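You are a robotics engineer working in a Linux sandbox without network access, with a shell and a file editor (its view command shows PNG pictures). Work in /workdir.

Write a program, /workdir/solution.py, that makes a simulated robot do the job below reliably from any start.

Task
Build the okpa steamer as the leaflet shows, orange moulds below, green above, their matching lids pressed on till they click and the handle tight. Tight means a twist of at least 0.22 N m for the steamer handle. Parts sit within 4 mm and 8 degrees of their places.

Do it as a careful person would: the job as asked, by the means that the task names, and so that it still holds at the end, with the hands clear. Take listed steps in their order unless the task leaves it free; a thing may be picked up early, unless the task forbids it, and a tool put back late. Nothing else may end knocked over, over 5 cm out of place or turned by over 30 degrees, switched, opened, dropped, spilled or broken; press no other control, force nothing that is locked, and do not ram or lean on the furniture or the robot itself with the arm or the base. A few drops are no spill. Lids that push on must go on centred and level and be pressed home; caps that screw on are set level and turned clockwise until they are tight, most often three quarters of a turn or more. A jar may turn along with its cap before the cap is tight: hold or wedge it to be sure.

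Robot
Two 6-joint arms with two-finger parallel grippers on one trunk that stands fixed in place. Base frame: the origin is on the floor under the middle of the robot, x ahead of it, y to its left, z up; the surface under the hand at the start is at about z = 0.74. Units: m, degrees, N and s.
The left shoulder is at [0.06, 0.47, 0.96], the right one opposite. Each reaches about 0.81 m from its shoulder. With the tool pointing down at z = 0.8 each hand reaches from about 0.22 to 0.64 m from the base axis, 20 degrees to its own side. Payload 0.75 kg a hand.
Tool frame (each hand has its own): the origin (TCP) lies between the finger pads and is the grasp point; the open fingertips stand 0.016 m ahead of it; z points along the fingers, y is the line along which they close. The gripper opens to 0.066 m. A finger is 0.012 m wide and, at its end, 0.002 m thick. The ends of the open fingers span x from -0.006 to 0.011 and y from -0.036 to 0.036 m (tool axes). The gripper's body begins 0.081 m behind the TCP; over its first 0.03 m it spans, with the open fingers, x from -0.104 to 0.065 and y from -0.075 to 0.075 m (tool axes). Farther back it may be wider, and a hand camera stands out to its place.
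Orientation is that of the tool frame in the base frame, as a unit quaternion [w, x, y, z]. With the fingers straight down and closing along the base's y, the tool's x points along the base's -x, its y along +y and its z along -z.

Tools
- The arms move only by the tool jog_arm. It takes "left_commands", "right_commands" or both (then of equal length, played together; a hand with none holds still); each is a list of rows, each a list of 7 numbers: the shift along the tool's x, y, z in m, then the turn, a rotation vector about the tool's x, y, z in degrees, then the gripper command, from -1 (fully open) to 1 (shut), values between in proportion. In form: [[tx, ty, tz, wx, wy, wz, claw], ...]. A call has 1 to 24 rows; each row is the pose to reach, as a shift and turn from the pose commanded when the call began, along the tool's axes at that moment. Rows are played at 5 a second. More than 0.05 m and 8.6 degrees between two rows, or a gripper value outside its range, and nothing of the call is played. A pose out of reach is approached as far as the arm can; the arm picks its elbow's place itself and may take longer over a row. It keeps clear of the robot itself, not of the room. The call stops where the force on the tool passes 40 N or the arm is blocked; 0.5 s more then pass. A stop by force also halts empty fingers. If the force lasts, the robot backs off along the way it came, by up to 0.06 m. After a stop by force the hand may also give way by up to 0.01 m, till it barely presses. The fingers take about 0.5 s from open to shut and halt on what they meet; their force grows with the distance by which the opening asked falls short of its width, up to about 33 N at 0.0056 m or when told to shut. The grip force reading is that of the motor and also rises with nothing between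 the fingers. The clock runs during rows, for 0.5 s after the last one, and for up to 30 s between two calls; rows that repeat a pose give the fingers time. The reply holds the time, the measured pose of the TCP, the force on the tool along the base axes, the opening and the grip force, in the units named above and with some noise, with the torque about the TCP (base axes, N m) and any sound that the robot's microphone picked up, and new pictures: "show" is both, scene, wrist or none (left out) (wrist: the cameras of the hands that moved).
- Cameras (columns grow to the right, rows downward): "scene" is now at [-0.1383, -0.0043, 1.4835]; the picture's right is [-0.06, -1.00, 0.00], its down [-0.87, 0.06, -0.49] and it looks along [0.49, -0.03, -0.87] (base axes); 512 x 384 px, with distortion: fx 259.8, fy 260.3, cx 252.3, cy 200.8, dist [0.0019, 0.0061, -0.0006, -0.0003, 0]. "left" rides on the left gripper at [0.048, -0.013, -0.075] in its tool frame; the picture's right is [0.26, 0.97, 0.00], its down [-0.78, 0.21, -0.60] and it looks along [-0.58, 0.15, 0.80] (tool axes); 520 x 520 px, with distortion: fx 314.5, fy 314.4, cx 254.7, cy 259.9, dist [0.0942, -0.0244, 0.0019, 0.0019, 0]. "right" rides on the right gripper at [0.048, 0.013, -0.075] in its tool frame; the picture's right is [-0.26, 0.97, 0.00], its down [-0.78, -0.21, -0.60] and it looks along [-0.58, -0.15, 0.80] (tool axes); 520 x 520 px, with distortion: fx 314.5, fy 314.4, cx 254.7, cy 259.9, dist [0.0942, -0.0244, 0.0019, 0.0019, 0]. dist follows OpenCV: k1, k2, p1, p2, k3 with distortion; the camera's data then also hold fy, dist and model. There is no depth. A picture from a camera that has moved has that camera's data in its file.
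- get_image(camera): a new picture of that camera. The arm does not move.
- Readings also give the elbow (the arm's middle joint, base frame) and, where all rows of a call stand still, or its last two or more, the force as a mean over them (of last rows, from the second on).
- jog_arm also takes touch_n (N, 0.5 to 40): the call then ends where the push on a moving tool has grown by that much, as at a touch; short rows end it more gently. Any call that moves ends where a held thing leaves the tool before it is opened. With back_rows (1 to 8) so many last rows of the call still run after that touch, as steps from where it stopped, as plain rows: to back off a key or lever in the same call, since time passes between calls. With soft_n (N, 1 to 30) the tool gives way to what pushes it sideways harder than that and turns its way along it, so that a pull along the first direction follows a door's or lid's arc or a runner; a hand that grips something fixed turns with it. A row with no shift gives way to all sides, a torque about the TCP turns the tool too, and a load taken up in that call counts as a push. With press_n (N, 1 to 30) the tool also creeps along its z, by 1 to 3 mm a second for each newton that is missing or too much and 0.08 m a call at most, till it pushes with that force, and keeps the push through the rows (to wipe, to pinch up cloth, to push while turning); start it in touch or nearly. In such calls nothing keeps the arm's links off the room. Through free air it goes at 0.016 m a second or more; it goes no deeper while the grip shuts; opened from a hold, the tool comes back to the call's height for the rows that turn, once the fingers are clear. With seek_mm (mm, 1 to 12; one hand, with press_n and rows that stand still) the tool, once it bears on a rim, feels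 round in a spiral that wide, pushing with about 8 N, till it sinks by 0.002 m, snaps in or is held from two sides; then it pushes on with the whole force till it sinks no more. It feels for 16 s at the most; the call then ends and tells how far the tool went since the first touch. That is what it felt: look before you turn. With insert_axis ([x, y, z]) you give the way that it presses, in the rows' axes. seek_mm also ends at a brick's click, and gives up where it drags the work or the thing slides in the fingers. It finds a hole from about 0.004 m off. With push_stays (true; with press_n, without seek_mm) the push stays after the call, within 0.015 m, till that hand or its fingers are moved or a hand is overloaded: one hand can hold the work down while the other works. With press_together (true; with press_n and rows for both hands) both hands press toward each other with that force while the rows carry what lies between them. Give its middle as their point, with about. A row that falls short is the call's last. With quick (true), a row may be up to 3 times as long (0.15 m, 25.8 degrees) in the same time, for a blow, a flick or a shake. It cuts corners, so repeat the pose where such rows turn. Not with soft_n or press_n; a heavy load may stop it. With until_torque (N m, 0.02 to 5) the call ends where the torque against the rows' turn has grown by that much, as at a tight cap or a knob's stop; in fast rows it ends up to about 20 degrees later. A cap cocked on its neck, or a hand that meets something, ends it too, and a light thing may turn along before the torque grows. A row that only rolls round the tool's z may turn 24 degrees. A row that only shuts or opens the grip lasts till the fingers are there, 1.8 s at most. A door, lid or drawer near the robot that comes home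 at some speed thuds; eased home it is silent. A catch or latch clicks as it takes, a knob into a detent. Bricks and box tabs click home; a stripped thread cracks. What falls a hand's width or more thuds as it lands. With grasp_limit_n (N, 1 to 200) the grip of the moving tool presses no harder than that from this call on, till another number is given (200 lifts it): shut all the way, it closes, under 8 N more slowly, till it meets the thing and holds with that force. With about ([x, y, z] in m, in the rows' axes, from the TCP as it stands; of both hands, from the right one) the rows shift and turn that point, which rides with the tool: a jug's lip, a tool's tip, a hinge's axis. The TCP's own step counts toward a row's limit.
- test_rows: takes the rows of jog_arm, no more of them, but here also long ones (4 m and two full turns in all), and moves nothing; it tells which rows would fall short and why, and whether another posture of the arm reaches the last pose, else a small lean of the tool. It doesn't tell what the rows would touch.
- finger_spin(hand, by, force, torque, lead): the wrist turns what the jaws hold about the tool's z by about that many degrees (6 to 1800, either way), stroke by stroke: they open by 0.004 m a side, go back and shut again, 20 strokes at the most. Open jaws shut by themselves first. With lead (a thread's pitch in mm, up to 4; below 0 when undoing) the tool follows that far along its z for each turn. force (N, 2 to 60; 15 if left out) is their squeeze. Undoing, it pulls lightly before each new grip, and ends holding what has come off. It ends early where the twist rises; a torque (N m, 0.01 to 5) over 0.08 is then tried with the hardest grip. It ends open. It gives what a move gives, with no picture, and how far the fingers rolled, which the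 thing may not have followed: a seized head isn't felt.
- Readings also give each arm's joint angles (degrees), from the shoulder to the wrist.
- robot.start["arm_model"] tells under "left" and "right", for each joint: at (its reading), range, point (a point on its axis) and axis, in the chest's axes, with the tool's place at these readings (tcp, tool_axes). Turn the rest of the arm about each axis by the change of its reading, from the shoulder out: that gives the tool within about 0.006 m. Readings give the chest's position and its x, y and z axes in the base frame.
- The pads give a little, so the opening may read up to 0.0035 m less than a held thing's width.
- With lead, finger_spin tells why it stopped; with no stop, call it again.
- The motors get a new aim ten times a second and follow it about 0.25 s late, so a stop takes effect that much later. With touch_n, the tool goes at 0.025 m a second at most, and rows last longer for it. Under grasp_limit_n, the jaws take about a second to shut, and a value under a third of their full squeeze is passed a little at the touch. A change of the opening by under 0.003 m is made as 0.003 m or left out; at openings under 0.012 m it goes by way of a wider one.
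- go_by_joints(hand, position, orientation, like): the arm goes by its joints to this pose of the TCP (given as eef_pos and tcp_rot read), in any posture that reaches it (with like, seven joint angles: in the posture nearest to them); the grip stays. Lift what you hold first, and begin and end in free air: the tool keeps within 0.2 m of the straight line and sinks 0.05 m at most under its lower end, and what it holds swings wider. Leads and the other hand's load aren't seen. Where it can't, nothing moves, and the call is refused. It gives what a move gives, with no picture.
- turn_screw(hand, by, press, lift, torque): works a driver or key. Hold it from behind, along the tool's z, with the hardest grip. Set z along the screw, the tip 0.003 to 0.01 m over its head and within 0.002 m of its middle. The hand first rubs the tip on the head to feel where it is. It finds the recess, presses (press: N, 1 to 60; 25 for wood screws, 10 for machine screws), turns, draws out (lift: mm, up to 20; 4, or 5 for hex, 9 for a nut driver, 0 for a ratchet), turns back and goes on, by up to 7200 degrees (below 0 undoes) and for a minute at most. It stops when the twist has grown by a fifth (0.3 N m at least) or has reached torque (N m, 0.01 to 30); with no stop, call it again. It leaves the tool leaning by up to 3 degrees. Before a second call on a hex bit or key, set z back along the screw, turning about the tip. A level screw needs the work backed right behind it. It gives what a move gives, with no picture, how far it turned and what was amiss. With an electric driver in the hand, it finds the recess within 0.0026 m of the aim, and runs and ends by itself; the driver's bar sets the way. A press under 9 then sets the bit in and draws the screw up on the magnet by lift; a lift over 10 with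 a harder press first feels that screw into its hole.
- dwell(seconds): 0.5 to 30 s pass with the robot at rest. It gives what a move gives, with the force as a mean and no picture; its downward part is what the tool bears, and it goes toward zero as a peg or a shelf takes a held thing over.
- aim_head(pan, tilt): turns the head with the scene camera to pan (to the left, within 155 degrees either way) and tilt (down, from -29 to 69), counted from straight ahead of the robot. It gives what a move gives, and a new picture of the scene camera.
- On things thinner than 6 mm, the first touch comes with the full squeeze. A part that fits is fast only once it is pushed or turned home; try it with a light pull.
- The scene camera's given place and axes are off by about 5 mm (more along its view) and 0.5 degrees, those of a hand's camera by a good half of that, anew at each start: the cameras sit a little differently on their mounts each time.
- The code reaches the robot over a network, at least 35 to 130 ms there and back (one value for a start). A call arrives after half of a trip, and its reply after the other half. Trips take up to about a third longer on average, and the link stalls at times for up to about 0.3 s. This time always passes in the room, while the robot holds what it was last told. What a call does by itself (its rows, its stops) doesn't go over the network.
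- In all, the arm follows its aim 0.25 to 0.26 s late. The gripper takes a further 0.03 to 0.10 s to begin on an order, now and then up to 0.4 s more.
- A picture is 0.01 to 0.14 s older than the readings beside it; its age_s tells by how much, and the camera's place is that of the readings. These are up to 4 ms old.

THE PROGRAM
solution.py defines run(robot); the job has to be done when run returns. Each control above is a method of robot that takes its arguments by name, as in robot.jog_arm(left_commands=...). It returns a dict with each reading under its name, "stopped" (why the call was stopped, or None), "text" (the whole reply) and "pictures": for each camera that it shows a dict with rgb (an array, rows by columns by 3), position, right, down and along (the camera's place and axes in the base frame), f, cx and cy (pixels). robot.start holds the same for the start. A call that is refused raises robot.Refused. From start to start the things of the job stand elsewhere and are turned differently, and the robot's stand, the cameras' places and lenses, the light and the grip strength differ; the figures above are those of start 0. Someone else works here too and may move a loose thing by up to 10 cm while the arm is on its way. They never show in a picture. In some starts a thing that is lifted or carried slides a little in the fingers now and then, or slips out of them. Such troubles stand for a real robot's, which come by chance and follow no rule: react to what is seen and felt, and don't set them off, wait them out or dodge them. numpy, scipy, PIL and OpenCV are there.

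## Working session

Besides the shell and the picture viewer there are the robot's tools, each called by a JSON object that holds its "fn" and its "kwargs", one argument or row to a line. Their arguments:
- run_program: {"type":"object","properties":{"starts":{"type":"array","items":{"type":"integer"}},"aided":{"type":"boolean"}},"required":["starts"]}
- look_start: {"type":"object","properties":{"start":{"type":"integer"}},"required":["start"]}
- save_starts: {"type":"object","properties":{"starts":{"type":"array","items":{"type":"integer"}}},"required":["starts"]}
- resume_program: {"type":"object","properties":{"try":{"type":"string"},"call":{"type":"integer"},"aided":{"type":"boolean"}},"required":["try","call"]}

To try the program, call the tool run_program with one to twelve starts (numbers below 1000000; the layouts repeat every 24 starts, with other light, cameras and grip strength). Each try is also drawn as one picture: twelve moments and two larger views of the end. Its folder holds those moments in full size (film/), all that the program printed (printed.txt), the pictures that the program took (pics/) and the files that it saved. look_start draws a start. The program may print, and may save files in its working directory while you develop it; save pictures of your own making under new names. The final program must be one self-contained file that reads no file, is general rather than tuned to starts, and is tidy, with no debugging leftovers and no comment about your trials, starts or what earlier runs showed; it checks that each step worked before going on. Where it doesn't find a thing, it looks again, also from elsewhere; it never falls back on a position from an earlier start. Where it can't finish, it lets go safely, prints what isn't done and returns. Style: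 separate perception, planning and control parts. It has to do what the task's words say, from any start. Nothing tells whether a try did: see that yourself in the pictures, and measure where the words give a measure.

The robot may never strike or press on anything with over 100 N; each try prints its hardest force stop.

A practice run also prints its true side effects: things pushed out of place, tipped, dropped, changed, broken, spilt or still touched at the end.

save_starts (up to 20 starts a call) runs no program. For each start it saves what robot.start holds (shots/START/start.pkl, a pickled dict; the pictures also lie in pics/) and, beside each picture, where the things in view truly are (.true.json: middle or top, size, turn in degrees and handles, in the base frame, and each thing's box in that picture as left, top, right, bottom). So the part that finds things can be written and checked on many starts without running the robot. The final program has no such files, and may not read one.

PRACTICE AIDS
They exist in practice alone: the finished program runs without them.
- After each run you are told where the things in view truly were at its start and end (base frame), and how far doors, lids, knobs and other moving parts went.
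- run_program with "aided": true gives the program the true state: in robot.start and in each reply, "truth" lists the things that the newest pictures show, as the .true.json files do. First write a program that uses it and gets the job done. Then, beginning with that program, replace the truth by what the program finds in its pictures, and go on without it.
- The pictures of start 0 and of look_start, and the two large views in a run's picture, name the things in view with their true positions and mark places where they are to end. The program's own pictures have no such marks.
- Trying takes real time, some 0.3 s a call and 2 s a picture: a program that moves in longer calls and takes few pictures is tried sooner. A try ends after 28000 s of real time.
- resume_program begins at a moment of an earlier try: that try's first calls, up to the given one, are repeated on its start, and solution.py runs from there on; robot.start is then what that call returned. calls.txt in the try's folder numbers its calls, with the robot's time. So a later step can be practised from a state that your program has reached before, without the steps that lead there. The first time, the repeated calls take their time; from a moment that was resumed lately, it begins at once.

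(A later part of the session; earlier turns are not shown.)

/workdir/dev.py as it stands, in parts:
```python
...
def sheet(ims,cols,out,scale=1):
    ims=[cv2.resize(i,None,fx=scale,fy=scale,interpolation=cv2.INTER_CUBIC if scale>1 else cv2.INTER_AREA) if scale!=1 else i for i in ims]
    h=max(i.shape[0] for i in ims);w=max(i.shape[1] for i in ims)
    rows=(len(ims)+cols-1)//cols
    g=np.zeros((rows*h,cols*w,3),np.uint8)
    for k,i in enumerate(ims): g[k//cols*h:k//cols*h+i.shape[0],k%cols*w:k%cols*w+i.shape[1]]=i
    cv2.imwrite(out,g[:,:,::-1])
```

```bash
cd /workdir && cat fit0.py && cat dev.py && cat g2.py
```

```text
"""offline measuring tools (mm units for shapes)"""
import sys; sys.path.insert(0,'src')
import numpy as np, cv2
from scipy.optimize import least_squares
from kin import *
from dev import *
def proj(p,P):
    x=P[...,0]/P[...,2];y=P[...,1]/P[...,2];k1,k2,p1,p2,k3=p['dist'];r=x*x+y*y;g=1+r*(k1+r*(k2+r*k3))
    return np.stack([p['f']*(x*g+2*p1*x*y+p2*(r+2*x*x))+p['cx'],p['fy']*(y*g+p1*(r+2*y*y)+2*p2*x*y)+p['cy']],-1)
def camR(p):
    U,_,V=np.linalg.svd(np.c_[p['right'],p['down'],p['along']]);return U@V
def blocked(prof,X,eye,holes=None):
    D=eye-X;D/=np.linalg.norm(D,axis=1)[:,None];hit=np.zeros(len(X),bool)
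    for (r0,h0),(r1,h1) in zip(prof[:-1],prof[1:]):
        if abs(h1-h0)<1e-9:
            t=(h0-X[:,2])/D[:,2];Q=X[:,:2]+t[:,None]*D[:,:2];r=np.hypot(*Q.T)
            m=(t>6e-4)&(r>min(r0,r1))&(r<max(r0,r1))
            if holes is not None:
                for c in holes[0]: m&=np.hypot(*(Q-c).T)>holes[1]
            hit|=m
        else:
            k=(r1-r0)/(h1-h0);rr=r0-5e-5+k*(X[:,2]-h0)
            a=D[:,0]**2+D[:,1]**2-(k*D[:,2])**2;b=X[:,0]*D[:,0]+X[:,1]*D[:,1]-rr*k*D[:,2];c=X[:,0]**2+X[:,1]**2-rr*rr
            s=b*b-a*c;q=np.sqrt(np.maximum(s,0))
            for t in((-b+q)/a,(-b-q)/a):
                h=X[:,2]+t*D[:,2];hit|=(s>0)&(t>6e-4)&(h>min(h0,h1))&(h<max(h0,h1))
    return hit
def samples(sh,g,eye,step):
    """rows: i0,i1,t,angle,hole"""
    prof=np.array(sh['prof'](g))*1e-3;S=[]
    for i in sh['rings']:
        n=int(np.clip(2*np.pi*prof[i,0]/step,12,160));S+=[(i,i,0,a,-1) for a in np.arange(n)*2*np.pi/n]
    for i in sh['sides']:
        (r0,h0),(r1,h1)=prof[i],prof[i+1];k=(r1-r0)/(h1-h0);c=(r0+k*(eye[2]-h0))/np.hypot(*eye[:2])
        if abs(c)<1:
            n=max(1,int(abs(h1-h0)/step))
            S+=[(i,i+1,(j+.5)/n,np.arctan2(eye[1],eye[0])+s*np.arccos(c),-1) for s in(1,-1) for j in range(n)]
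    if 'holes' in sh:
        n=int(np.clip(.15/step,12,60));S+=[(0,0,0,a,k) for k in range(3) for a in np.arange(n)*2*np.pi/n]
    S=np.array(S);X,T=points(sh,g,S)
    ho=None
    if 'holes' in sh:
        d,r,h=np.array(sh['holes'](g))*1e-3;ho=([d*np.array([np.cos(a),np.sin(a)]) for a in np.arange(3)*2*np.pi/3],r)
    return S[~blocked(prof,X,eye,ho)]
def points(sh,g,S):
    prof=np.array(sh['prof'](g))*1e-3;a=prof[S[:,0].astype(int)];b=prof[S[:,1].astype(int)];m=a+(b-a)*S[:,2:3]
    c,s=np.cos(S[:,3]),np.sin(S[:,3]);X=np.c_[m[:,0]*c,m[:,0]*s,m[:,1]]
    T=np.where((S[:,0]==S[:,1])[:,None],np.c_[-s,c,0*c],np.c_[(b-a)[:,0]*c,(b-a)[:,0]*s,(b-a)[:,1]])
    if 'holes' in sh:
        d,r,h=np.array(sh['holes'](g))*1e-3;k=S[:,4]*2*np.pi/3
        X=np.where(S[:,4:5]>=0,np.c_[d*np.cos(k)+r*c,d*np.sin(k)+r*s,h+0*c],X)
    return X,T/np.linalg.norm(T,axis=1)[:,None]
def prep(p):
    if 'im' in p: return
    p['im']=cv2.GaussianBlur(p['rgb'].astype(np.float32),(0,0),.6)
    d=(cv2.GaussianBlur(p['rgb'],(0,0),1.5).max(2)<p.get('dark',48)).astype(np.uint8)
    n,l,st,_=cv2.connectedComponentsWithStats(cv2.morphologyEx(d,cv2.MORPH_OPEN,np.ones((5,5))))
    p['mask']=cv2.dilate(np.isin(l,[i for i in range(1,n) if st[i,4]>7000]).astype(np.uint8),np.ones((9,9)))>0
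def geom(p,sh,g,R,o,px=4):
    S=samples(sh,g,-R.T@o,px*np.linalg.norm(o)/p['f']);X,T=points(sh,g,S);P=X@R.T+o
    u=proj(p,P);t=proj(p,P+1e-4*T@R.T)-u;t/=np.linalg.norm(t,axis=1)[:,None];H,W=p['rgb'].shape[:2]
    ok=(P[:,2]>.02)&(u[:,0]>4)&(u[:,0]<W-5)&(u[:,1]>4)&(u[:,1]<H-5)
    ok[ok]=~p['mask'][u[ok,1].astype(int),u[ok,0].astype(int)]
    return S[ok],u[ok],t[ok],np.c_[-t[ok,1],t[ok,0]]
def edges(p,u,t,n,K):
    s=np.arange(-K-1,K+1.01,.5);I=0
    for w in(-2,-1,0,1,2):
        m=(u[:,None]+s[None,:,None]*n[:,None]+w*t[:,None]).astype(np.float32)
        I=I+cv2.remap(p['im'],m[...,0],m[...,1],cv2.INTER_LINEAR,borderMode=cv2.BORDER_REPLICATE)/5
    G=np.linalg.norm(I[:,2:]-I[:,:-2],axis=2);s=s[2:-2];a,b,c=G[:,:-2],G[:,1:-1],G[:,2:]
    sc=np.where((b>=a)&(b>c)&(b>2.5),np.minimum(b,25)**.5*np.exp(-.5*(s/(.7*K))**2),0);j=sc.argmax(1);i=np.arange(len(u))
    a,b,c=a[i,j],b[i,j],c[i,j];d=s[j]+.25*(a-c)/np.minimum(a-2*b+c,-1e-6)
    ok=sc[i,j]>0
    return np.where(ok,d,0),np.where(ok,np.minimum(b/12,1),0)
def shift(p,sh,g,R,o,K):
    S,u,t,n=geom(p,sh,g,R,o,6);im=cv2.GaussianBlur(p['im'],(0,0),1.5)
    gx=np.pad(cv2.Sobel(im,-1,1,0)*~p['mask'][...,None],((K,K),(K,K),(0,0)));gy=np.pad(cv2.Sobel(im,-1,0,1)*~p['mask'][...,None],((K,K),(K,K),(0,0)));sc=0
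    for (x,y),m in zip(np.round(u).astype(int),n):
        a,b=gx[y:y+2*K+1,x:x+2*K+1],gy[y:y+2*K+1,x:x+2*K+1]
        sc=sc+np.clip(np.linalg.norm(a*m[0]+b*m[1],axis=2)-np.linalg.norm(a*m[1]-b*m[0],axis=2),0,50)
    y,x=np.unravel_index(sc.argmax(),sc.shape);u0=proj(p,o)
    d=lambda v:(lambda r:r/np.linalg.norm(r))(camR(p).T@ray(p,[v])[0])
    Q=Rot.from_rotvec(np.cross(d(u0),d(u0+[x-K,y-K]))).as_matrix()
    return Q@R,Q@o
def refine(obs,sh,g,free=(),Ks=(8,6,4,3,2,2)):
    """obs: list of [pic,R,o]"""
    g=dict(g);g0=dict(g)
    for K in Ks:
        D=[]
        for p,R,o in obs:
            S,u,t,n=geom(p,sh,g,R,o);d,w=edges(p,u,t,n,K);D.append((S,u+d[:,None]*n,n,w))
        def res(x):
            gg=dict(g);gg.update({k:g[k]+x[6*len(obs)+i] for i,k in enumerate(free)});out=[]
            for i,((p,R,o),(S,e,n,w)) in enumerate(zip(obs,D)):
                X,_=points(sh,gg,S);P=X@(Rot.from_rotvec(x[6*i+3:6*i+6]*.02).as_matrix()@R).T+o+x[6*i:6*i+3]*1e-3
                out.append(w*((proj(p,P)-e)*n).sum(1))
            return np.concatenate(out+[x*.15,[.2*(gg[k]-g0[k]) for k in free]])
        x=least_squares(res,np.zeros(6*len(obs)+len(free)),loss='cauchy',f_scale=.2*K,max_nfev=8).x
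        for i,ob in enumerate(obs): ob[1]=Rot.from_rotvec(x[6*i+3:6*i+6]*.02).as_matrix()@ob[1];ob[2]=ob[2]+x[6*i:6*i+3]*1e-3
        g.update({k:g[k]+x[6*len(obs)+i] for i,k in enumerate(free)})
    return g
def quality(p,sh,g,R,o):
    S,u,t,n=geom(p,sh,g,R,o);d,w=edges(p,u,t,n,2);return len(u),((abs(d)<.7)&(w>0)).mean()
def draw(p,sh,g,R,o,size=400):
    S,u,t,n=geom(p,sh,g,R,o);c=(u.min(0)+u.max(0))/2;w=(u.max(0)-u.min(0)).max()/2+8;k=size/(2*w)
    M=np.array([[-k,0,size/2+k*c[0]],[0,-k,size/2+k*c[1]]]);im=cv2.warpAffine((255*(p['rgb']/255.)**.7).astype(np.uint8),M,(size,size),flags=cv2.INTER_CUBIC)
    for v in u@M[:,:2].T+M[:,2]: cv2.circle(im,(int(v[0]*16),int(v[1]*16)),16,(255,0,255),-1,cv2.LINE_AA,4)
    return im
def start(p,sh,g,pos,R=np.eye(3),K=30):
    prep(p);C=camR(p);ob=[p,*shift(p,sh,g,C.T@R,C.T@(np.array(pos)-p['position']),K)];refine([ob],sh,g);return ob
MOULD=dict(prof=lambda g:[(0,3),(g['rb']-2.5,3),(g['ri'],g['hb']+2),(g['ri'],48),(g['ro'],48),(g['ro'],g['hb']+g['tb']),(28.5,g['hb']+g['tb']),(28.5,g['hb']),(g['rt'],g['hb']),(g['rb'],0),(0,0)],rings=[3,4,6,7,9],sides=[4,8])
gM=dict(rb=20,ri=24.3,ro=27,hb=21,tb=1.5,rt=24)
LID=dict(prof=lambda g:[(0,24),(g['rk']-1,24),(g['rk'],23),(g['rk2'],g['hk']),(28,g['hf']),(28,g['hp']),(g['rp'],g['hp']),(g['rp2'],0),(0,0)],rings=[2,3,4,5,7],sides=[2,6])
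gL=dict(rk=8.5,rk2=8,hk=10,hf=9.5,hp=7,rp=24,rp2=22)
TIER=dict(prof=lambda g:[(g['ri'],0),(g['ri'],g['H']),(g['rh'],g['H']),(g['rh'],g['t']),(95,g['t']),(95,0),(g['ri'],0)],rings=[1,2,3,4],sides=[2],holes=lambda g:(g['d'],g['r'],g['t']))
gT=dict(ri=4.7,rh=11,t=2,d=62,r=25,H=25)
FOOT=dict(prof=lambda g:[(0,150),(g['rt']-.8,150),(g['rt'],149),(g['rt'],g['ht']),(g['rp'],g['ht']-g['hs']),(g['rp'],g['hc']),(g['rc'],g['hc']),(g['rc'],g['hd']),(88,g['t']),(88,0),(0,0)],rings=[1,6,7,8],sides=[2,3,4,6])
gF=dict(rt=3.2,ht=135,hs=3,rp=4,hc=30,rc=11,hd=6,t=4)
TUBE=dict(prof=lambda g:[(g['ri'],0),(g['ri'],50),(g['ro'],50),(g['ro'],0),(g['ri'],0)],rings=[1,2,3],sides=[2])
gS=dict(ri=4.7,ro=10.7)
import numpy as np, json, cv2, pickle
def loadpic(path):
    p=json.load(open(path.replace('.png','.json')))
    for k in ('position','right','down','along','dist'): p[k]=np.array(p[k],float)
    p['rgb']=cv2.imread(path)[:,:,::-1].copy()
    return p
def ray(p,uv):
    K=np.array([[p['f'],0,p['cx']],[0,p['fy'],p['cy']],[0,0,1]])
    n=cv2.undistortPoints(np.array(uv,float).reshape(-1,1,2),K,p['dist']).reshape(-1,2)
    return n[:,:1]*p['right']+n[:,1:]*p['down']+p['along']
def onz(p,uv,z):
    d=ray(p,uv); return p['position']+d*((z-p['position'][2])/d[:,2:3])
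def tri(obs):
    A=np.zeros((3,3));b=np.zeros(3)
    for p,uv in obs:
        d=ray(p,[uv])[0];d/=np.linalg.norm(d);M=np.eye(3)-np.outer(d,d);A+=M;b+=M@p['position']
    return np.linalg.solve(A,b)
def sheet(ims,cols,out,scale=1):
    ims=[cv2.resize(i,None,fx=scale,fy=scale,interpolation=cv2.INTER_CUBIC if scale>1 else cv2.INTER_AREA) if scale!=1 else i for i in ims]
    h=max(i.shape[0] for i in ims);w=max(i.shape[1] for i in ims)
    rows=(len(ims)+cols-1)//cols
    g=np.zeros((rows*h,cols*w,3),np.uint8)
    for k,i in enumerate(ims): g[k//cols*h:k//cols*h+i.shape[0],k%cols*w:k%cols*w+i.shape[1]]=i
    cv2.imwrite(out,g[:,:,::-1])
from fit0 import *
np.set_printoptions(precision=2,suppress=True,linewidth=200)
L=pickle.load(open('runs/009_start40/grip.pkl','rb'))
MP={'left':np.array([48.2,-12.8,-74.6])*1e-3,'right':np.array([48.2,12.8,-74.6])*1e-3}
MR={'left':Rot.from_rotvec([-31.11,-24.0,72.5],degrees=True).as_matrix(),'right':Rot.from_rotvec([-25.64,-33.38,100.87],degrees=True).as_matrix()}
def verts(g,w,sg):
    x0,x1,yi,yo,X0,X1,Yi,Yo=g
    V=np.array([[x0,yi,16],[x1,yi,16],[x1,yo,16],[x0,yo,16],[X0,Yi,-45],[X1,Yi,-45],[X1,Yo,-45],[X0,Yo,-45]],float);V[:,1]=sg*(V[:,1]+w*500);return V*1e-3
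g=np.array([0,6,0,2,-15,26,2,20.])
views=[(h,0 if h=='left' else 1,L[k][1]['pictures'][h],L[k][1][h+'_grip_width']) for k in range(9,14) for h in SH]
n=2
for i in range(24):
    s=pickle.load(open(f'shots/{i}/start.pkl','rb'))
    for h in SH: views.append((h,n,s['pictures'][h],s[h+'_grip_width']));n+=1
M=np.zeros((n,6))
def cam(h,m): return Rot.from_rotvec(m[3:]*.0175).as_matrix()@MR[h],MP[h]+m[:3]*1e-3
def pts(g,w,S):
    V=np.stack([verts(g,w,1),verts(g,w,-1)]);i=S[:,:3].astype(int);return V[i[:,0],i[:,1]]*(1-S[:,3:])+V[i[:,0],i[:,2]]*S[:,3:]
for v in views: v[2]['im']=cv2.GaussianBlur(v[2]['rgb'].astype(np.float32),(0,0),.6)
def meas(v,K):
    h,k,p,w=v;C,c=cam(h,M[k]);S=[]
    for f,sg in enumerate((1,-1)):
        P=(verts(g,w,sg)-c)@C;hull=cv2.convexHull((P[:,:2]/P[:,2:]).astype(np.float32),returnPoints=False)[:,0]
        for a,b in zip(hull,np.roll(hull,1)):
            if min(a,b)>3: continue
            S+=[(f,a,b,t) for t in (np.linspace(.3,.7,3) if max(a,b)<4 else (np.linspace(.03,.75,20) if a<4 else 1-np.linspace(.03,.75,20)))]
    S=np.array(S);u=proj(p,(pts(g,w,S)-c)@C);S2=S.copy();S2[:,3]+=.001;t=proj(p,(pts(g,w,S2)-c)@C)-u;t/=np.linalg.norm(t,axis=1)[:,None]
    ok=(u>6).all(1)&(u<513).all(1);S,u,t=S[ok],u[ok],t[ok];nn=np.c_[-t[:,1],t[:,0]]
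    s=np.arange(-K-1,K+1.01,.5);m=(u[:,None]+s[None,:,None]*nn[:,None]).astype(np.float32);I=np.log(cv2.remap(p['im'],m[...,0],m[...,1],cv2.INTER_LINEAR,borderMode=cv2.BORDER_REPLICATE).mean(2)+60)
    G=I[:,2:]-I[:,:-2];G*=np.sign(G.sum());j=G.argmax(1);d0=s[1:-1][j]
    d,wt=edges(p,u+d0[:,None]*nn,t,nn,1.5)
    return S,u+(d+d0)[:,None]*nn,nn,wt*(G.max(1)>.05)
for K in(30,24,16,10,6,4,3,3):
    D=[meas(v,K) for v in views]
    def r1(v,d,g,m):
        C,c=cam(v[0],m);return d[3]*((proj(v[2],(pts(g,v[3],d[0])-c)@C)-d[1])*d[2]).sum(1)
    for it in range(3):
        H=np.zeros((8+6*n,)*2);b=np.zeros(8+6*n)
        for v,d in zip(views,D):
            z=np.r_[g,M[v[1]]];r=r1(v,d,z[:8],z[8:]);J=np.array([(r1(v,d,(z+e)[:8],(z+e)[8:])-r)/1e-3 for e in np.eye(14)*1e-3]).T
            W=(1 if v[1]>1 else 4)/(1+(r/(.15*K))**2);ix=np.r_[0:8,8+6*v[1]:14+6*v[1]];H[np.ix_(ix,ix)]+=J.T@(J*W[:,None]);b[ix]+=J.T@(W*r)
        pr=np.r_[[1/25]*8,np.tile([1/6]*3+[1/.08]*3,n)];H+=np.diag(pr);b[8:]+=pr[8:]*M.ravel()
        x=-np.linalg.solve(H,b);g=g+x[:8];M=M+x[8:].reshape(-1,6)
    print(K,g)
print(M[:2],M[2:].mean(0),M[2:].std(0));print([round(float(np.median(abs(r1(v,d,g,M[v[1]])))),2) for v,d in zip(views,D)]);print(M[2:12])
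ims=[]
for v,d in [(views[k],D[k]) for k in (0,7,10,13)]:
    C,c=cam(v[0],M[v[1]]);im=(255*(v[2]['rgb']/255.)**.5).astype(np.uint8)
    for u in proj(v[2],(pts(g,v[3],d[0])-c)@C): cv2.circle(im,(int(u[0]*16),int(u[1]*16)),16,(255,0,255),-1,cv2.LINE_AA,4)
    ims.append(im[::-1,::-1])
sheet(ims,4,'tmp/a.png')
```

```bash
cd /workdir && cat a3.py a5.py && cat solution.py && ls shots/0 shots/0/pics && cat shots/0/pics/000_scene.true.json | head -c 3000; ls runs/008_start24
```

```text
from fit0 import *
np.set_printoptions(precision=2,suppress=True,linewidth=200)
gM=dict(rb=21.3,ri=24.2,ro=27.05,hb=21.9,tb=1.,rt=23.5)
gL=dict(rk=9,rk2=8,hk=11,hf=9.8,hp=6.8,rp=24,rp2=20)
gT=dict(ri=5.35,rh=13,t=1.6,d=60,r=25.7,H=25)
gF=dict(rt=3.75,ht=132,hs=3.5,rp=4.9,hc=32,rc=13,hd=5.6,t=3.6)
gS=dict(ri=5.3,ro=11)
KIND={'mould':(MOULD,gM),'lid':(LID,gL),'tier':(TIER,gT),'foot':(FOOT,gF),'tube':(TUBE,gS)}
def things(T):
    out=[]
    for t in T:
        if t['tilt']: continue
        sh,g=KIND[t['name'].split()[1]]
        out.append((sh,g,rz(np.radians(t['yaw']+90)),np.array([*t['centre'][:2],t['foot_top_z'][0]])))
    return out
def camfit(p,objs,C,c,search=25):
    prep(p)
    def gather(C,c,px=5):
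        X=[];U=[];TT=[];N=[];I=[]
        for i,(sh,g,R,o) in enumerate(objs):
            Rc,oc=C.T@R,C.T@(o-c)
            if oc[2]<.05 or np.linalg.norm(oc)>.55 or np.abs(oc[:2]/oc[2]).max()>1.3: continue
            S,u,t,n=geom(p,sh,g,Rc,oc,px)
            if len(S)<8: continue
            X.append(points(sh,g,S)[0]@R.T+o);U.append(u);TT.append(t);N.append(n);I.append(np.full(len(u),i))
        return [np.concatenate(a) for a in(X,U,TT,N,I)]
    X,u,t,n,I=gather(C,c,9);K=search
    im=cv2.GaussianBlur(p['im'],(0,0),2);pad=((K,K),(K,K),(0,0))
    gx=np.pad(cv2.Sobel(im,-1,1,0)*~p['mask'][...,None],pad);gy=np.pad(cv2.Sobel(im,-1,0,1)*~p['mask'][...,None],pad);sc=0
    for (x,y),m in zip(np.round(u).astype(int),n):
        a,b=gx[y:y+2*K+1,x:x+2*K+1],gy[y:y+2*K+1,x:x+2*K+1]
        sc=sc+np.clip(np.linalg.norm(a*m[0]+b*m[1],axis=2)-np.linalg.norm(a*m[1]-b*m[0],axis=2),0,40)
    y,x=np.unravel_index(sc.argmax(),sc.shape);C=C@Rot.from_rotvec([(y-K)/p['f']*.85,-(x-K)/p['f']*.85,0]).as_matrix()
    for K in(12,9,6,4,3,2,2):
        X,u,t,n,I=gather(C,c);d,w=edges(p,u,t,n,K);e=u+d[:,None]*n
        for it in range(4):
            P=(X-c)@C;u=proj(p,P);r=((e-u)*n).sum(1)
            G=p['f']*np.c_[n/P[:,2:],-(n*P[:,:2]).sum(1)/P[:,2]**2];J=np.c_[-G,-np.cross(P,G)]
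            W=w/(1+(r/(.22*K))**2);H=J.T@(J*W[:,None]);x=np.linalg.solve(H+np.diag([1e5]*3+[1e4]*3)*.3,J.T@(W*r))
            c=c+C@x[:3];C=C@Rot.from_rotvec(x[3:]).as_matrix()
    good=(abs(r)<.8)&(w>0)
    return C,c,good.mean(),H,(X[good],e[good],n[good],I[good])
if __name__=='__main__':
  import sys
  for st in map(int,sys.argv[1:]):
    T,log=pickle.load(open(f'runs/008_start{st}/cal.pkl','rb'));objs=things(T);out=[]
    for h,tag,qc,r in log:
        if h=='scene' or h not in r.get('pictures',{}): continue
        p=r['pictures'][h];C0=camR(p)
        C,c,q,H,E=camfit(p,objs,C0,p['position'].copy())
        out.append(dict(h=h,tag=tag,qc=qc,q=joints(h,r),C0=C0,c0=p['position'],C=C,c=c,qual=q,H=H,E=E,tcp=r[h+'_eef_pos'],rot=r[h+'_tcp_rot'],F=r[h+'_ft_force'],M=r[h+'_ft_torque'],K={k:p[k] for k in('f','fy','cx','cy','dist')}))
    pickle.dump(out,open(f'tmp/cam{st}.pkl','wb'))
from a4 import *
MP={'left':np.array([48.2,-12.8,-74.6])*1e-3,'right':np.array([48.2,12.8,-74.6])*1e-3}
def bundle(O,names,verbose=True,show=False):
    n=len(names);nO=16;N=n+4*nO;H=np.zeros((N,N));blocks=[]
    for o in O:
        X,e,nn,I=o['E'];C,c=o['C'],o['c'];p=o['K'];P=(X-c)@C;r=((e-proj(p,P))*nn).sum(1)
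        G=p['f']*np.c_[nn/P[:,2:],-(nn*P[:,:2]).sum(1)/P[:,2]**2];Gw=G@C.T
        Jc=np.c_[-Gw,-np.cross(X-c,Gw)];Jo=np.zeros((len(X),4*nO))
        for i in set(I):
            m=I==i;Jo[m,4*i:4*i+3]=Gw[m]*1e-3;Jo[m,4*i+3]=np.cross(X[m]-X[m].mean(0),Gw[m])[:,2]*.0175
        F,tau=feats(o);J=np.array([F[k] for k in names]).T
        y=np.r_[c-o['c0'],Rot.from_matrix(C@o['C0'].T).as_rotvec()]
        A=np.c_[Jc@J,Jo];b=r+Jc@y;s=1.0
        S=np.diag([3e-4]*3+[8e-4]*3)**2;Kk=np.linalg.inv(Jc.T@Jc/s**2+np.linalg.inv(S))
        AJ=A.T@Jc/s**2;blocks.append((A.T@A/s**2-AJ@Kk@AJ.T,A.T@b/s**2-AJ@Kk@(Jc.T@b)/s**2,A,b,Jc))
    w=np.ones(len(O));pri=np.diag([1/9.]*n+[1/.16,1/.16,1/.16,1/.1]*nO)
    for it in range(6):
        x=np.linalg.solve(sum(k*b[0] for k,b in zip(w,blocks))+pri,sum(k*b[1] for k,b in zip(w,blocks)))
        E=np.array([np.linalg.solve(Jc.T@Jc+np.diag([1e5]*3+[1e4]*3),Jc.T@(b-A@x)) for _,_,A,b,Jc in blocks])*([1e3]*3+[57.3]*3)
        px=np.array([np.sqrt(np.mean((b-A@x)**2)) for _,_,A,b,Jc in blocks]);w=1/(1+(px/1.2)**4)
    print('  px %.2f'%np.median(px),np.median(abs(E),0)*1.48)
    if verbose: print('     ',' '.join(f'{k}={v:.2f}' for k,v in zip(names,x)))
    if show:
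        for o,e,p in zip(O,E,px): print('      ',np.degrees(o['q']).round().astype(int),'%.2f %.2f'%(o['qual'],p),e)
off=[f'off{j}' for j in range(6)];cp=['cp0','cp1','cp2'];cr=['cr0','cr1'];fl=[f'flex{j}' for j in range(1,6)];la=[f'lash{j}' for j in range(1,6)]
for st in(30,40):
    D=pickle.load(open(f'tmp/cam{st}.pkl','rb'))
    for h in SH:
        O=[o for o in D if o['h']==h and o['tag']=='pose' and o['qual']>.64]
        if len(O)<10: continue
        print(st,h,len(O))
        for o in O: o['c0']=o['tcp']+R_of(o['rot'])@MP[h]
        bundle(O,off+cp+cr);bundle(O,off+cp+cr+fl);bundle(O,off+cp+cr+fl+la);bundle(O,off+cp+cr+['bp0','bp1','bp2','br0','br1']);bundle(O,off+cp+cr+fl+la+['bp0','bp1','bp2','br0','br1','L1','L2'])
import numpy as np
from scipy.spatial.transform import Rotation as Rot
def R_of(q): return Rot.from_quat([q[1],q[2],q[3],q[0]]).as_matrix()
def q_of(R):
    x,y,z,w=Rot.from_matrix(R).as_quat(); return [float(w),float(x),float(y),float(z)]
def rz(a):
    c,s=np.cos(a),np.sin(a); return np.array([[c,-s,0],[s,c,0],[0,0,1.]])
def ry(a):
    c,s=np.cos(a),np.sin(a); return np.array([[c,0,s],[0,1.,0],[-s,0,c]])
def rx(a):
    c,s=np.cos(a),np.sin(a); return np.array([[1.,0,0],[0,c,-s],[0,s,c]])
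DOWN=np.diag([-1.,1,-1])
SH={'left':np.array([.06,.47,.96]),'right':np.array([.06,-.47,.96])}
L1=np.hypot(.3,.06);A1=np.arctan2(.06,.3);L2=.3;L3=.2
def fk(h,q):
    R=rz(q[0])@ry(q[1]); e=SH[h]+R@[.06,0,.3]
    R=R@ry(q[2]); w=e+R@[0,0,L2]
    R=R@rz(q[3])@ry(q[4])@rz(q[5])
    return w+L3*R[:,2],R
def ik(h,p,R):
    v=p-L3*R[:,2]-SH[h]; d=np.linalg.norm(v)
    c=(d*d-L1*L1-L2*L2)/(2*L1*L2)
    if abs(c)>1: return None
    b=np.arccos(c); q0=np.arctan2(v[1],v[0])
    q1=np.arctan2(np.hypot(v[0],v[1]),v[2])-np.arctan2(L2*np.sin(b),L1+L2*np.cos(b))-A1
    q2=b+A1
    M=(rz(q0)@ry(q1+q2)).T@R
    q4=np.arccos(np.clip(M[2,2],-1,1)); q3=np.arctan2(M[1,2],M[0,2]); q5=np.arctan2(M[2,1],-M[2,0])
    return np.array([q0,q1,q2,q3,q4,q5])
def joints(h,r):
    a=np.radians(r[h+'_joint angles'])[[0,1,3,4,5,6]]
    return a*([-1,1,1,-1,1,-1] if h=='left' else 1)
def lean(yaw,pitch): return rz(np.radians(yaw))@ry(-np.radians(pitch))@DOWN
import pickle
def run(robot):
    log=[]
    def go(h,p,R): return robot.go_by_joints(hand=h,position=list(p),orientation=q_of(R))
    go('left',[.25,.3,1.1],lean(-40,30))
    go('right',[.40,-.16,1.0],lean(42,0)@rz(np.radians(-140)))
    go('left',[.315,.0,1.10],lean(-60,62))
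    def roll(a,g,show='both'):
        n=max(1,int(abs(a)/15));rows=[[0,0,0,0,0,a*(k+1)/n,g] for k in range(n)];rows+=[rows[-1]]*3
        r=robot.jog_arm(right_commands=rows,show='none');return r
    for k,(a,g) in enumerate([(0,-1),(30,-1),(30,-1),(30,-1),(45,-1),(45,-1),(0,1),(45,1),(45,1)]):
        r=roll(a,g);log.append(('other',r,robot.get_image(camera='left')['pictures']['left']))
    go('left',[.25,.3,1.1],lean(-20,60))
    go('right',[.40,-.3,1.1],lean(0,60))
    for g in(-1,-.7,-.3,.1,.5,1):
        rows=[[0,0,0,0,0,0,g]]*5
        r=robot.jog_arm(right_commands=rows,left_commands=rows,show='wrist');log.append(('self',r,None));print(g,r['left_grip_width'],r['right_grip_width'],r['left_grip_force'])
    pickle.dump(log,open('grip.pkl','wb'))
shots/0:
pics
start.pkl

shots/0/pics:
000_left.json
000_left.png
000_left.true.json
000_right.json
000_right.png
000_right.true.json
000_scene.json
000_scene.png
000_scene.true.json
{"time_s": 0.0, "things": [{"name": "steamer foot", "centre": [0.456, -0.049, 0.815], "size": [0.176, 0.176, 0.15], "yaw": -93.0, "tilt": 0, "foot_top_z": [0.74, 0.89], "box": [231, 126, 279, 177]}, {"name": "steamer tier", "centre": [0.504, 0.328, 0.761], "size": [0.19, 0.19, 0.025], "yaw": -169.0, "tilt": 0, "foot_top_z": [0.749, 0.774], "box": [125, 130, 178, 171]}, {"name": "orange mould", "centre": [0.285, 0.379, 0.773], "size": [0.057, 0.057, 0.048], "yaw": -35.0, "tilt": 0, "foot_top_z": [0.749, 0.797], "box": [113, 188, 135, 208]}, {"name": "orange mould", "centre": [0.318, 0.26, 0.773], "size": [0.057, 0.057, 0.048], "yaw": -177.0, "tilt": 0, "foot_top_z": [0.749, 0.797], "box": [153, 177, 172, 197]}, {"name": "orange mould", "centre": [0.285, 0.151, 0.773], "size": [0.057, 0.057, 0.048], "yaw": 104.0, "tilt": 0, "foot_top_z": [0.749,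 0.797], "box": [186, 184, 206, 205]}, {"name": "steamer tier", "centre": [0.49, -0.473, 0.761], "size": [0.19, 0.19, 0.025], "yaw": -4.0, "tilt": 0, "foot_top_z": [0.749, 0.774], "box": [342, 123, 394, 162]}, {"name": "green mould", "centre": [0.336, -0.443, 0.773], "size": [0.057, 0.057, 0.048], "yaw": -91.0, "tilt": 0, "foot_top_z": [0.749, 0.797], "box": [365, 162, 385, 182]}, {"name": "green mould", "centre": [0.279, -0.354, 0.773], "size": [0.057, 0.057, 0.048], "yaw": 153.0, "tilt": 0, "foot_top_z": [0.749, 0.797], "box": [343, 177, 363, 197]}, {"name": "green mould", "centre": [0.474, -0.206, 0.773], "size": [0.057, 0.057, 0.048], "yaw": -160.0, "tilt": 0, "foot_top_z": [0.749, 0.797], "box": [290, 135, 307, 154]}, {"name": "spacer tube", "centre": [0.596, 0.038, 0.765], "size": [0.022, 0.021, 0.05], "yaw": 160.0, "tilt": 0, "foot_top_z": [0.74, 0.79], "box": [226, 118, 233, 131]}, {"name": "orange lid", "centre": [0.59, 0.137, 0.761], "size": [0.056, 0.056, 0.024], "yaw": -173.0, "tilt": 0, "foot_top_z": [0.749, 0.773], "box": [197, 123, 211, 135]}, {"name": "orange lid", "centre": [0.484, 0.145, 0.761], "size": [0.056, 0.056, 0.024], "yaw": -92.0, "tilt": 0, "foot_top_z": [0.749, 0.773], "box": [193, 144, 209, 156]}, {"name": "orange lid", "centre": [0.398, 0.104, 0.758], "size": [0.056, 0.056, 0.024], "yaw": -21.0, "tilt": 18, "foot_top_z": [0.735, 0.781], "box": [204, 163, 220, 177]}, {"name": "green lid", "centre": [0.293, -0.122, 0.752], "size": [0.056, 0.056, 0.024], "yaw": -126.0, "tilt": 0, "foot_top_z": [0.74, 0.764], "box": [271, 186, 288, 200]}, {"name": "green lid", "centre": [0.288, 0.02, 0.752], "size": [0.056, 0.056, 0.024], "yaw": 66.0, "tilt": 0, "foot_top_z": [0.74, 0.764], "box": [229, 189, 246, 204]}, {"name": "green lid", "centre": [0.661, -0.206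, 0.752], "size": [0.056, 0.056, 0.024], "yaw": -21.0, "tilt": 0, "foot_top_z": [0.74, 0.764], "box": [283, 108, 297, 119]}]}cal.pkl
calls.txt
film
film.png
pics
printed.txt
solution.py
```

```bash
cd /workdir && python -c "
from dev import *
ims=[cv2.imread(f'shots/{i}/pics/000_scene.png')[:,:,::-1] for i in range(12)]
sheet(ims,4,'tmp/a.png')
"
```

```text
(no output)
```

View /workdir/tmp/a.png

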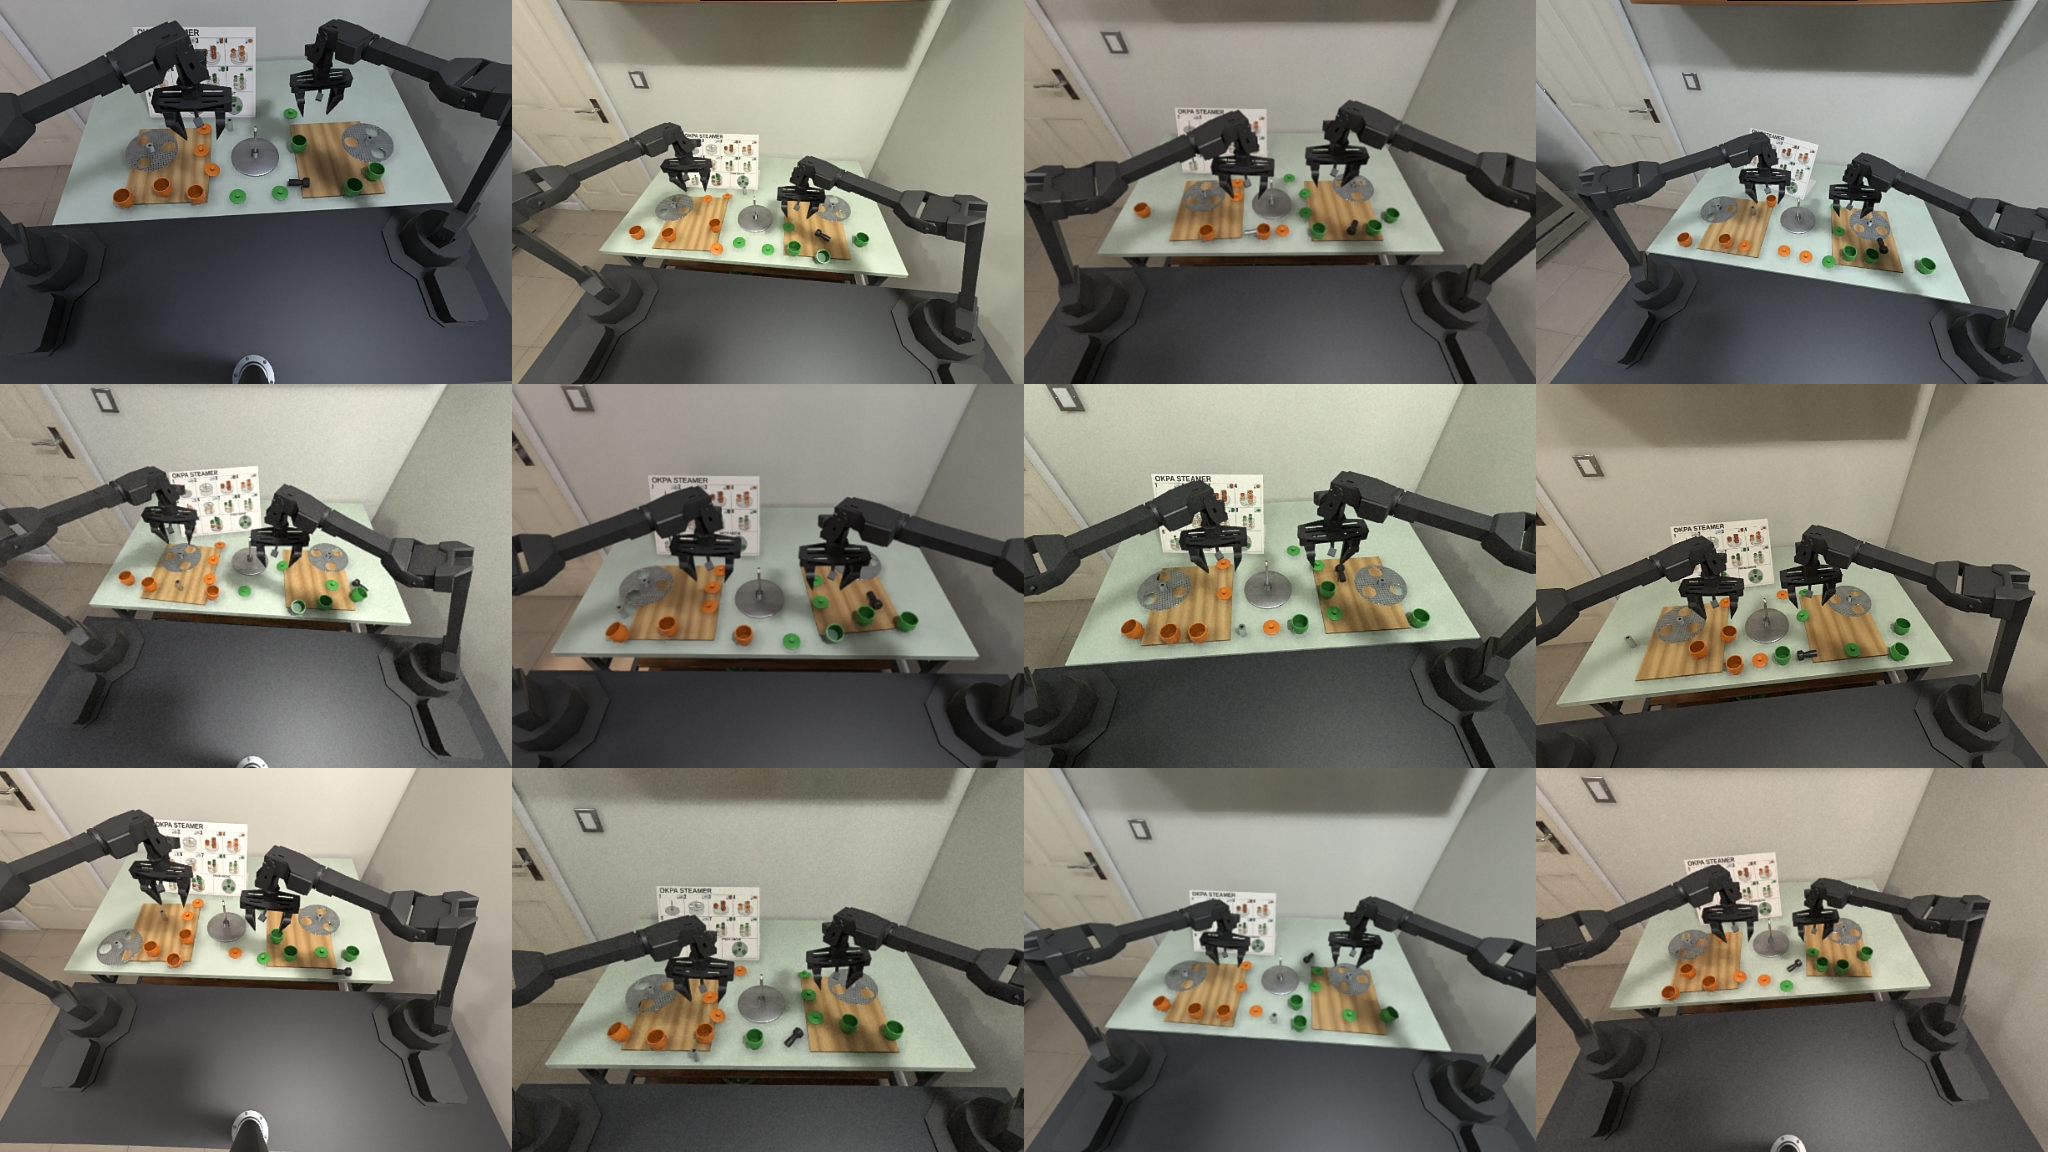

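```bash
cd /workdir && ls runs/006_start24/pics/*.png | tr '\n' ' ' && python -c "
from dev import *
import glob
fs=sorted(glob.glob('runs/006_start24/pics/*.png'))
fs=[f for f in fs if 'scene' not in f]
ims=[cv2.imread(f)[::-1,::-1,::-1] for f in fs[2:]]
sheet(ims[:16],4,'tmp/a.png',.9)
"
```

```text
runs/006_start24/pics/000_left.png runs/006_start24/pics/000_right.png runs/006_start24/pics/000_scene.png runs/006_start24/pics/002_left.png runs/006_start24/pics/004_left.png runs/006_start24/pics/006_left.png runs/006_start24/pics/010_left.png runs/006_start24/pics/012_left.png runs/006_start24/pics/014_left.png runs/006_start24/pics/016_left.png runs/006_start24/pics/018_left.png runs/006_start24/pics/021_left.png runs/006_start24/pics/023_left.png runs/006_start24/pics/025_left.png runs/006_start24/pics/029_left.png runs/006_start24/pics/031_left.png runs/006_start24/pics/033_left.png runs/006_start24/pics/036_left.png runs/006_start24/pics/038_left.png runs/006_start24/pics/041_right.png runs/006_start24/pics/044_right.png runs/006_start24/pics/046_right.png runs/006_start24/pics/049_right.png runs/006_start24/pics/052_right.png runs/006_start24/pics/054_right.png runs/006_start24/pics/056_right.png 
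```

View /workdir/tmp/a.png

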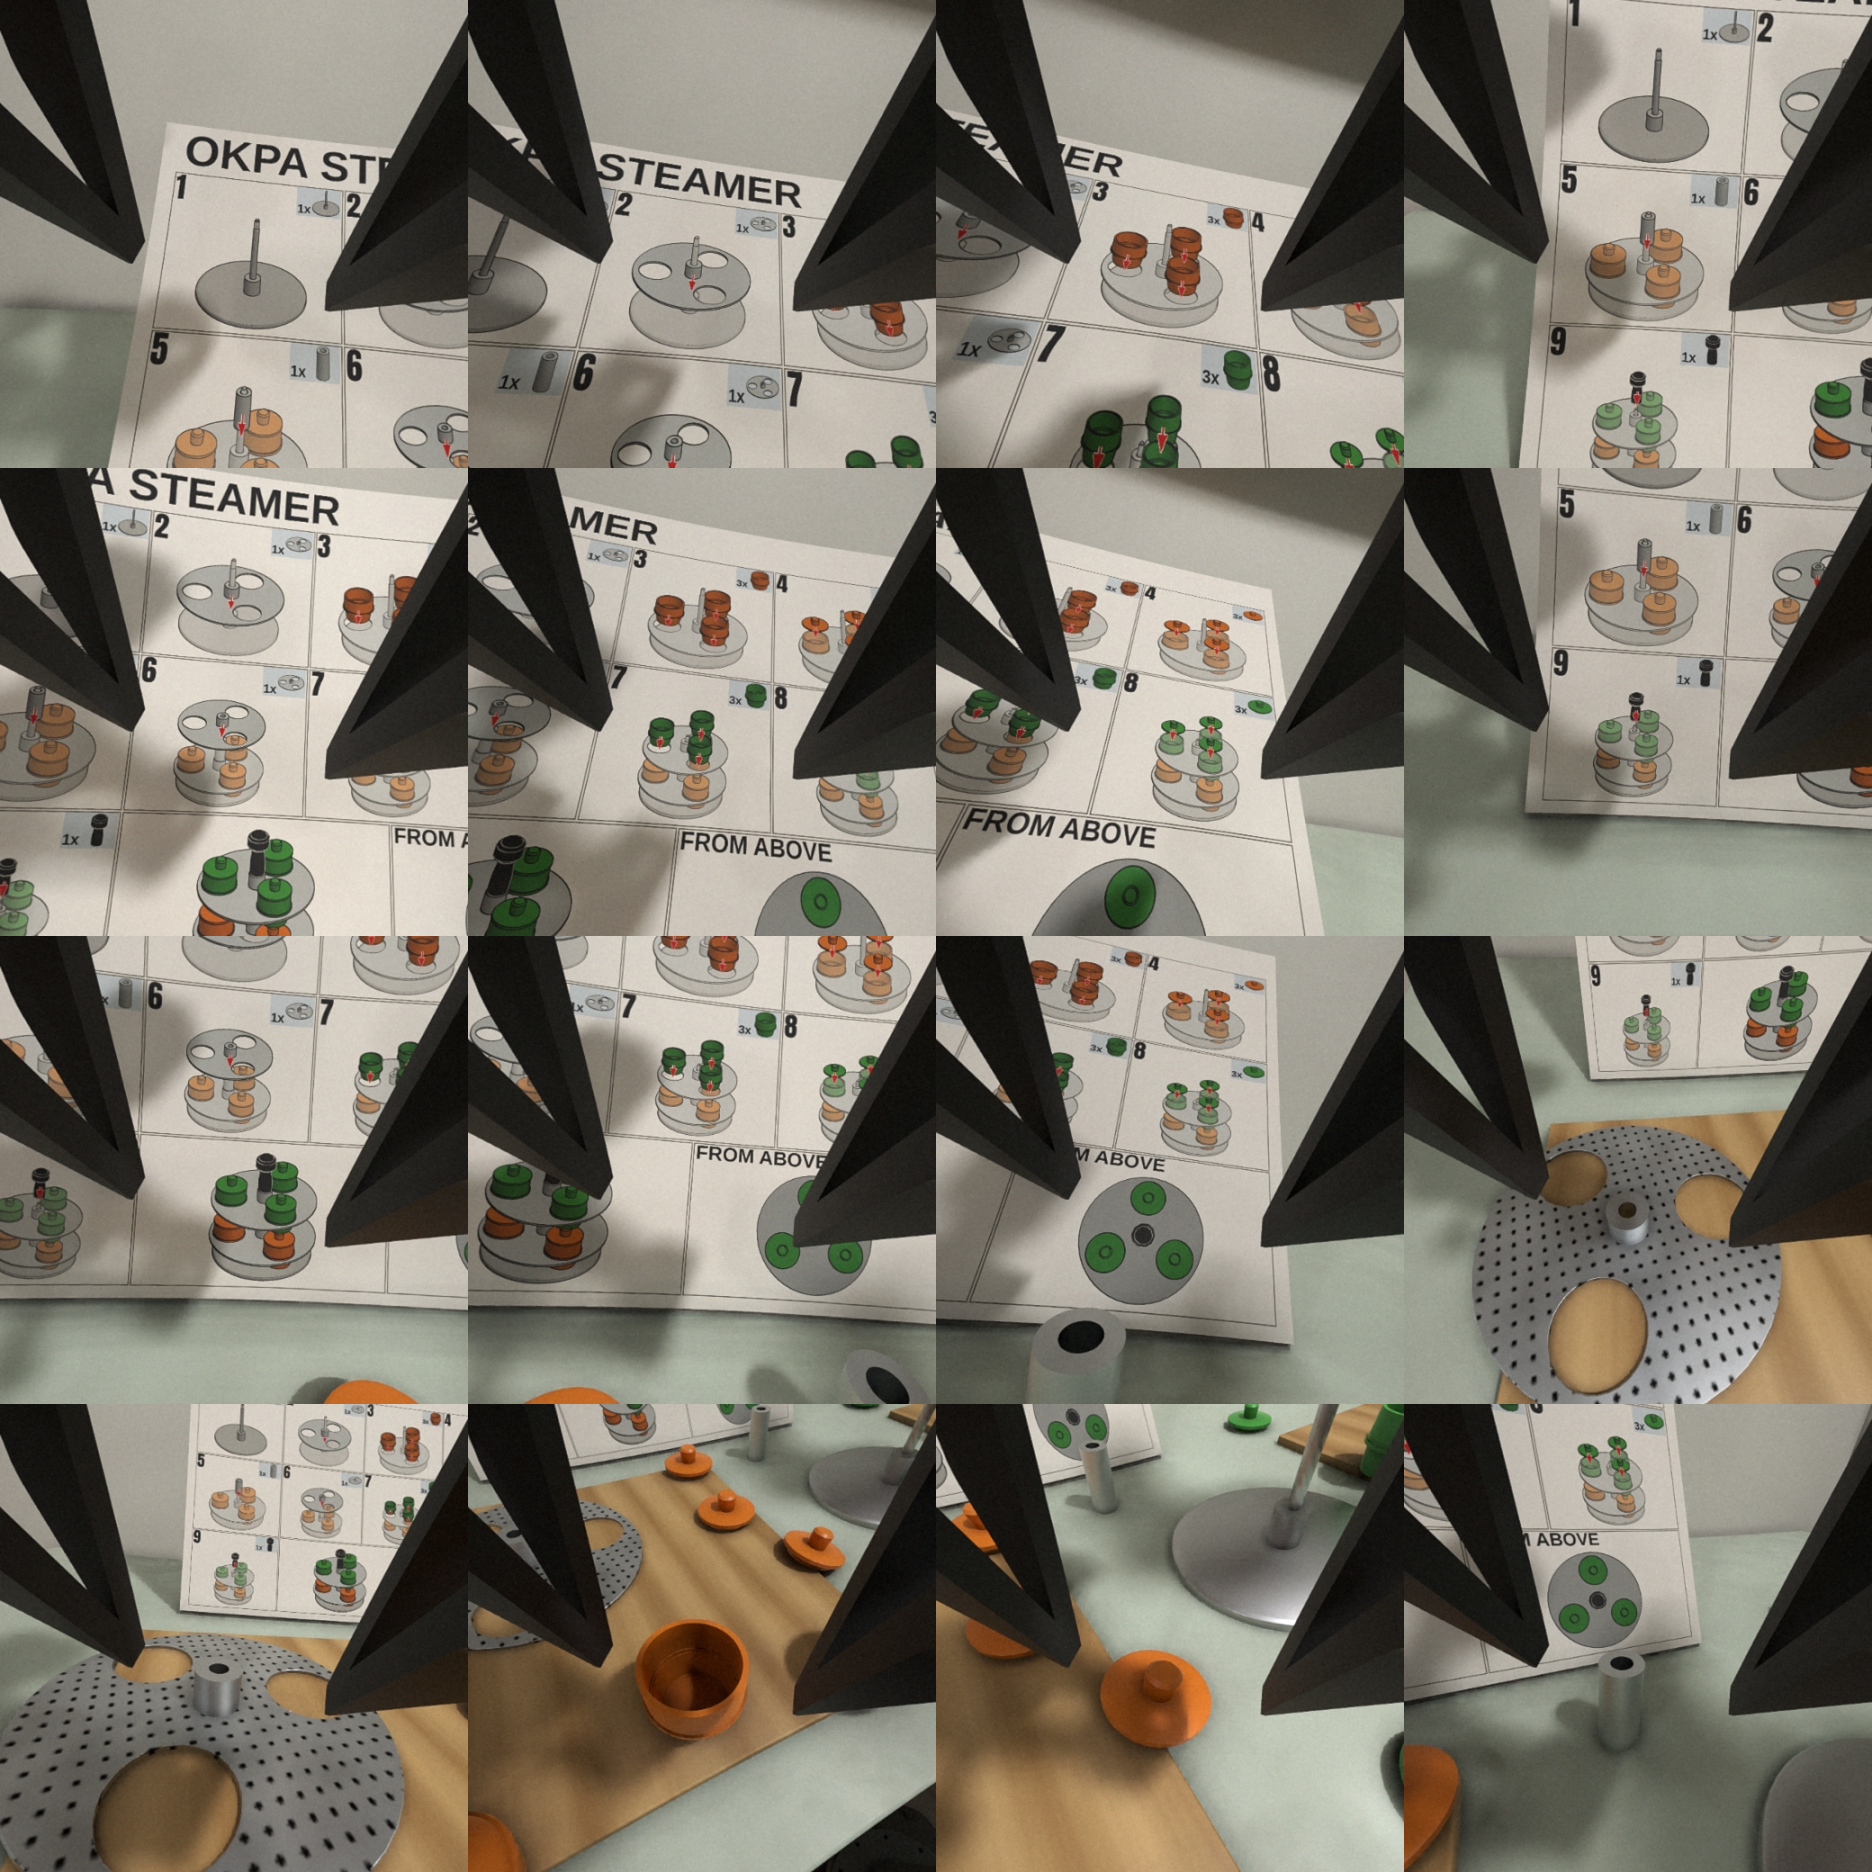

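```bash
cd /workdir && python -c "
from dev import *
import glob
fs=sorted(glob.glob('runs/006_start24/pics/*right.png'))
ims=[cv2.imread(f)[::-1,::-1,::-1] for f in fs]
ims=[(255*(i/255.)**.7).astype(np.uint8) for i in ims]
sheet(ims[:8],4,'tmp/a.png',.95)
"
```

```text
(no output)
```

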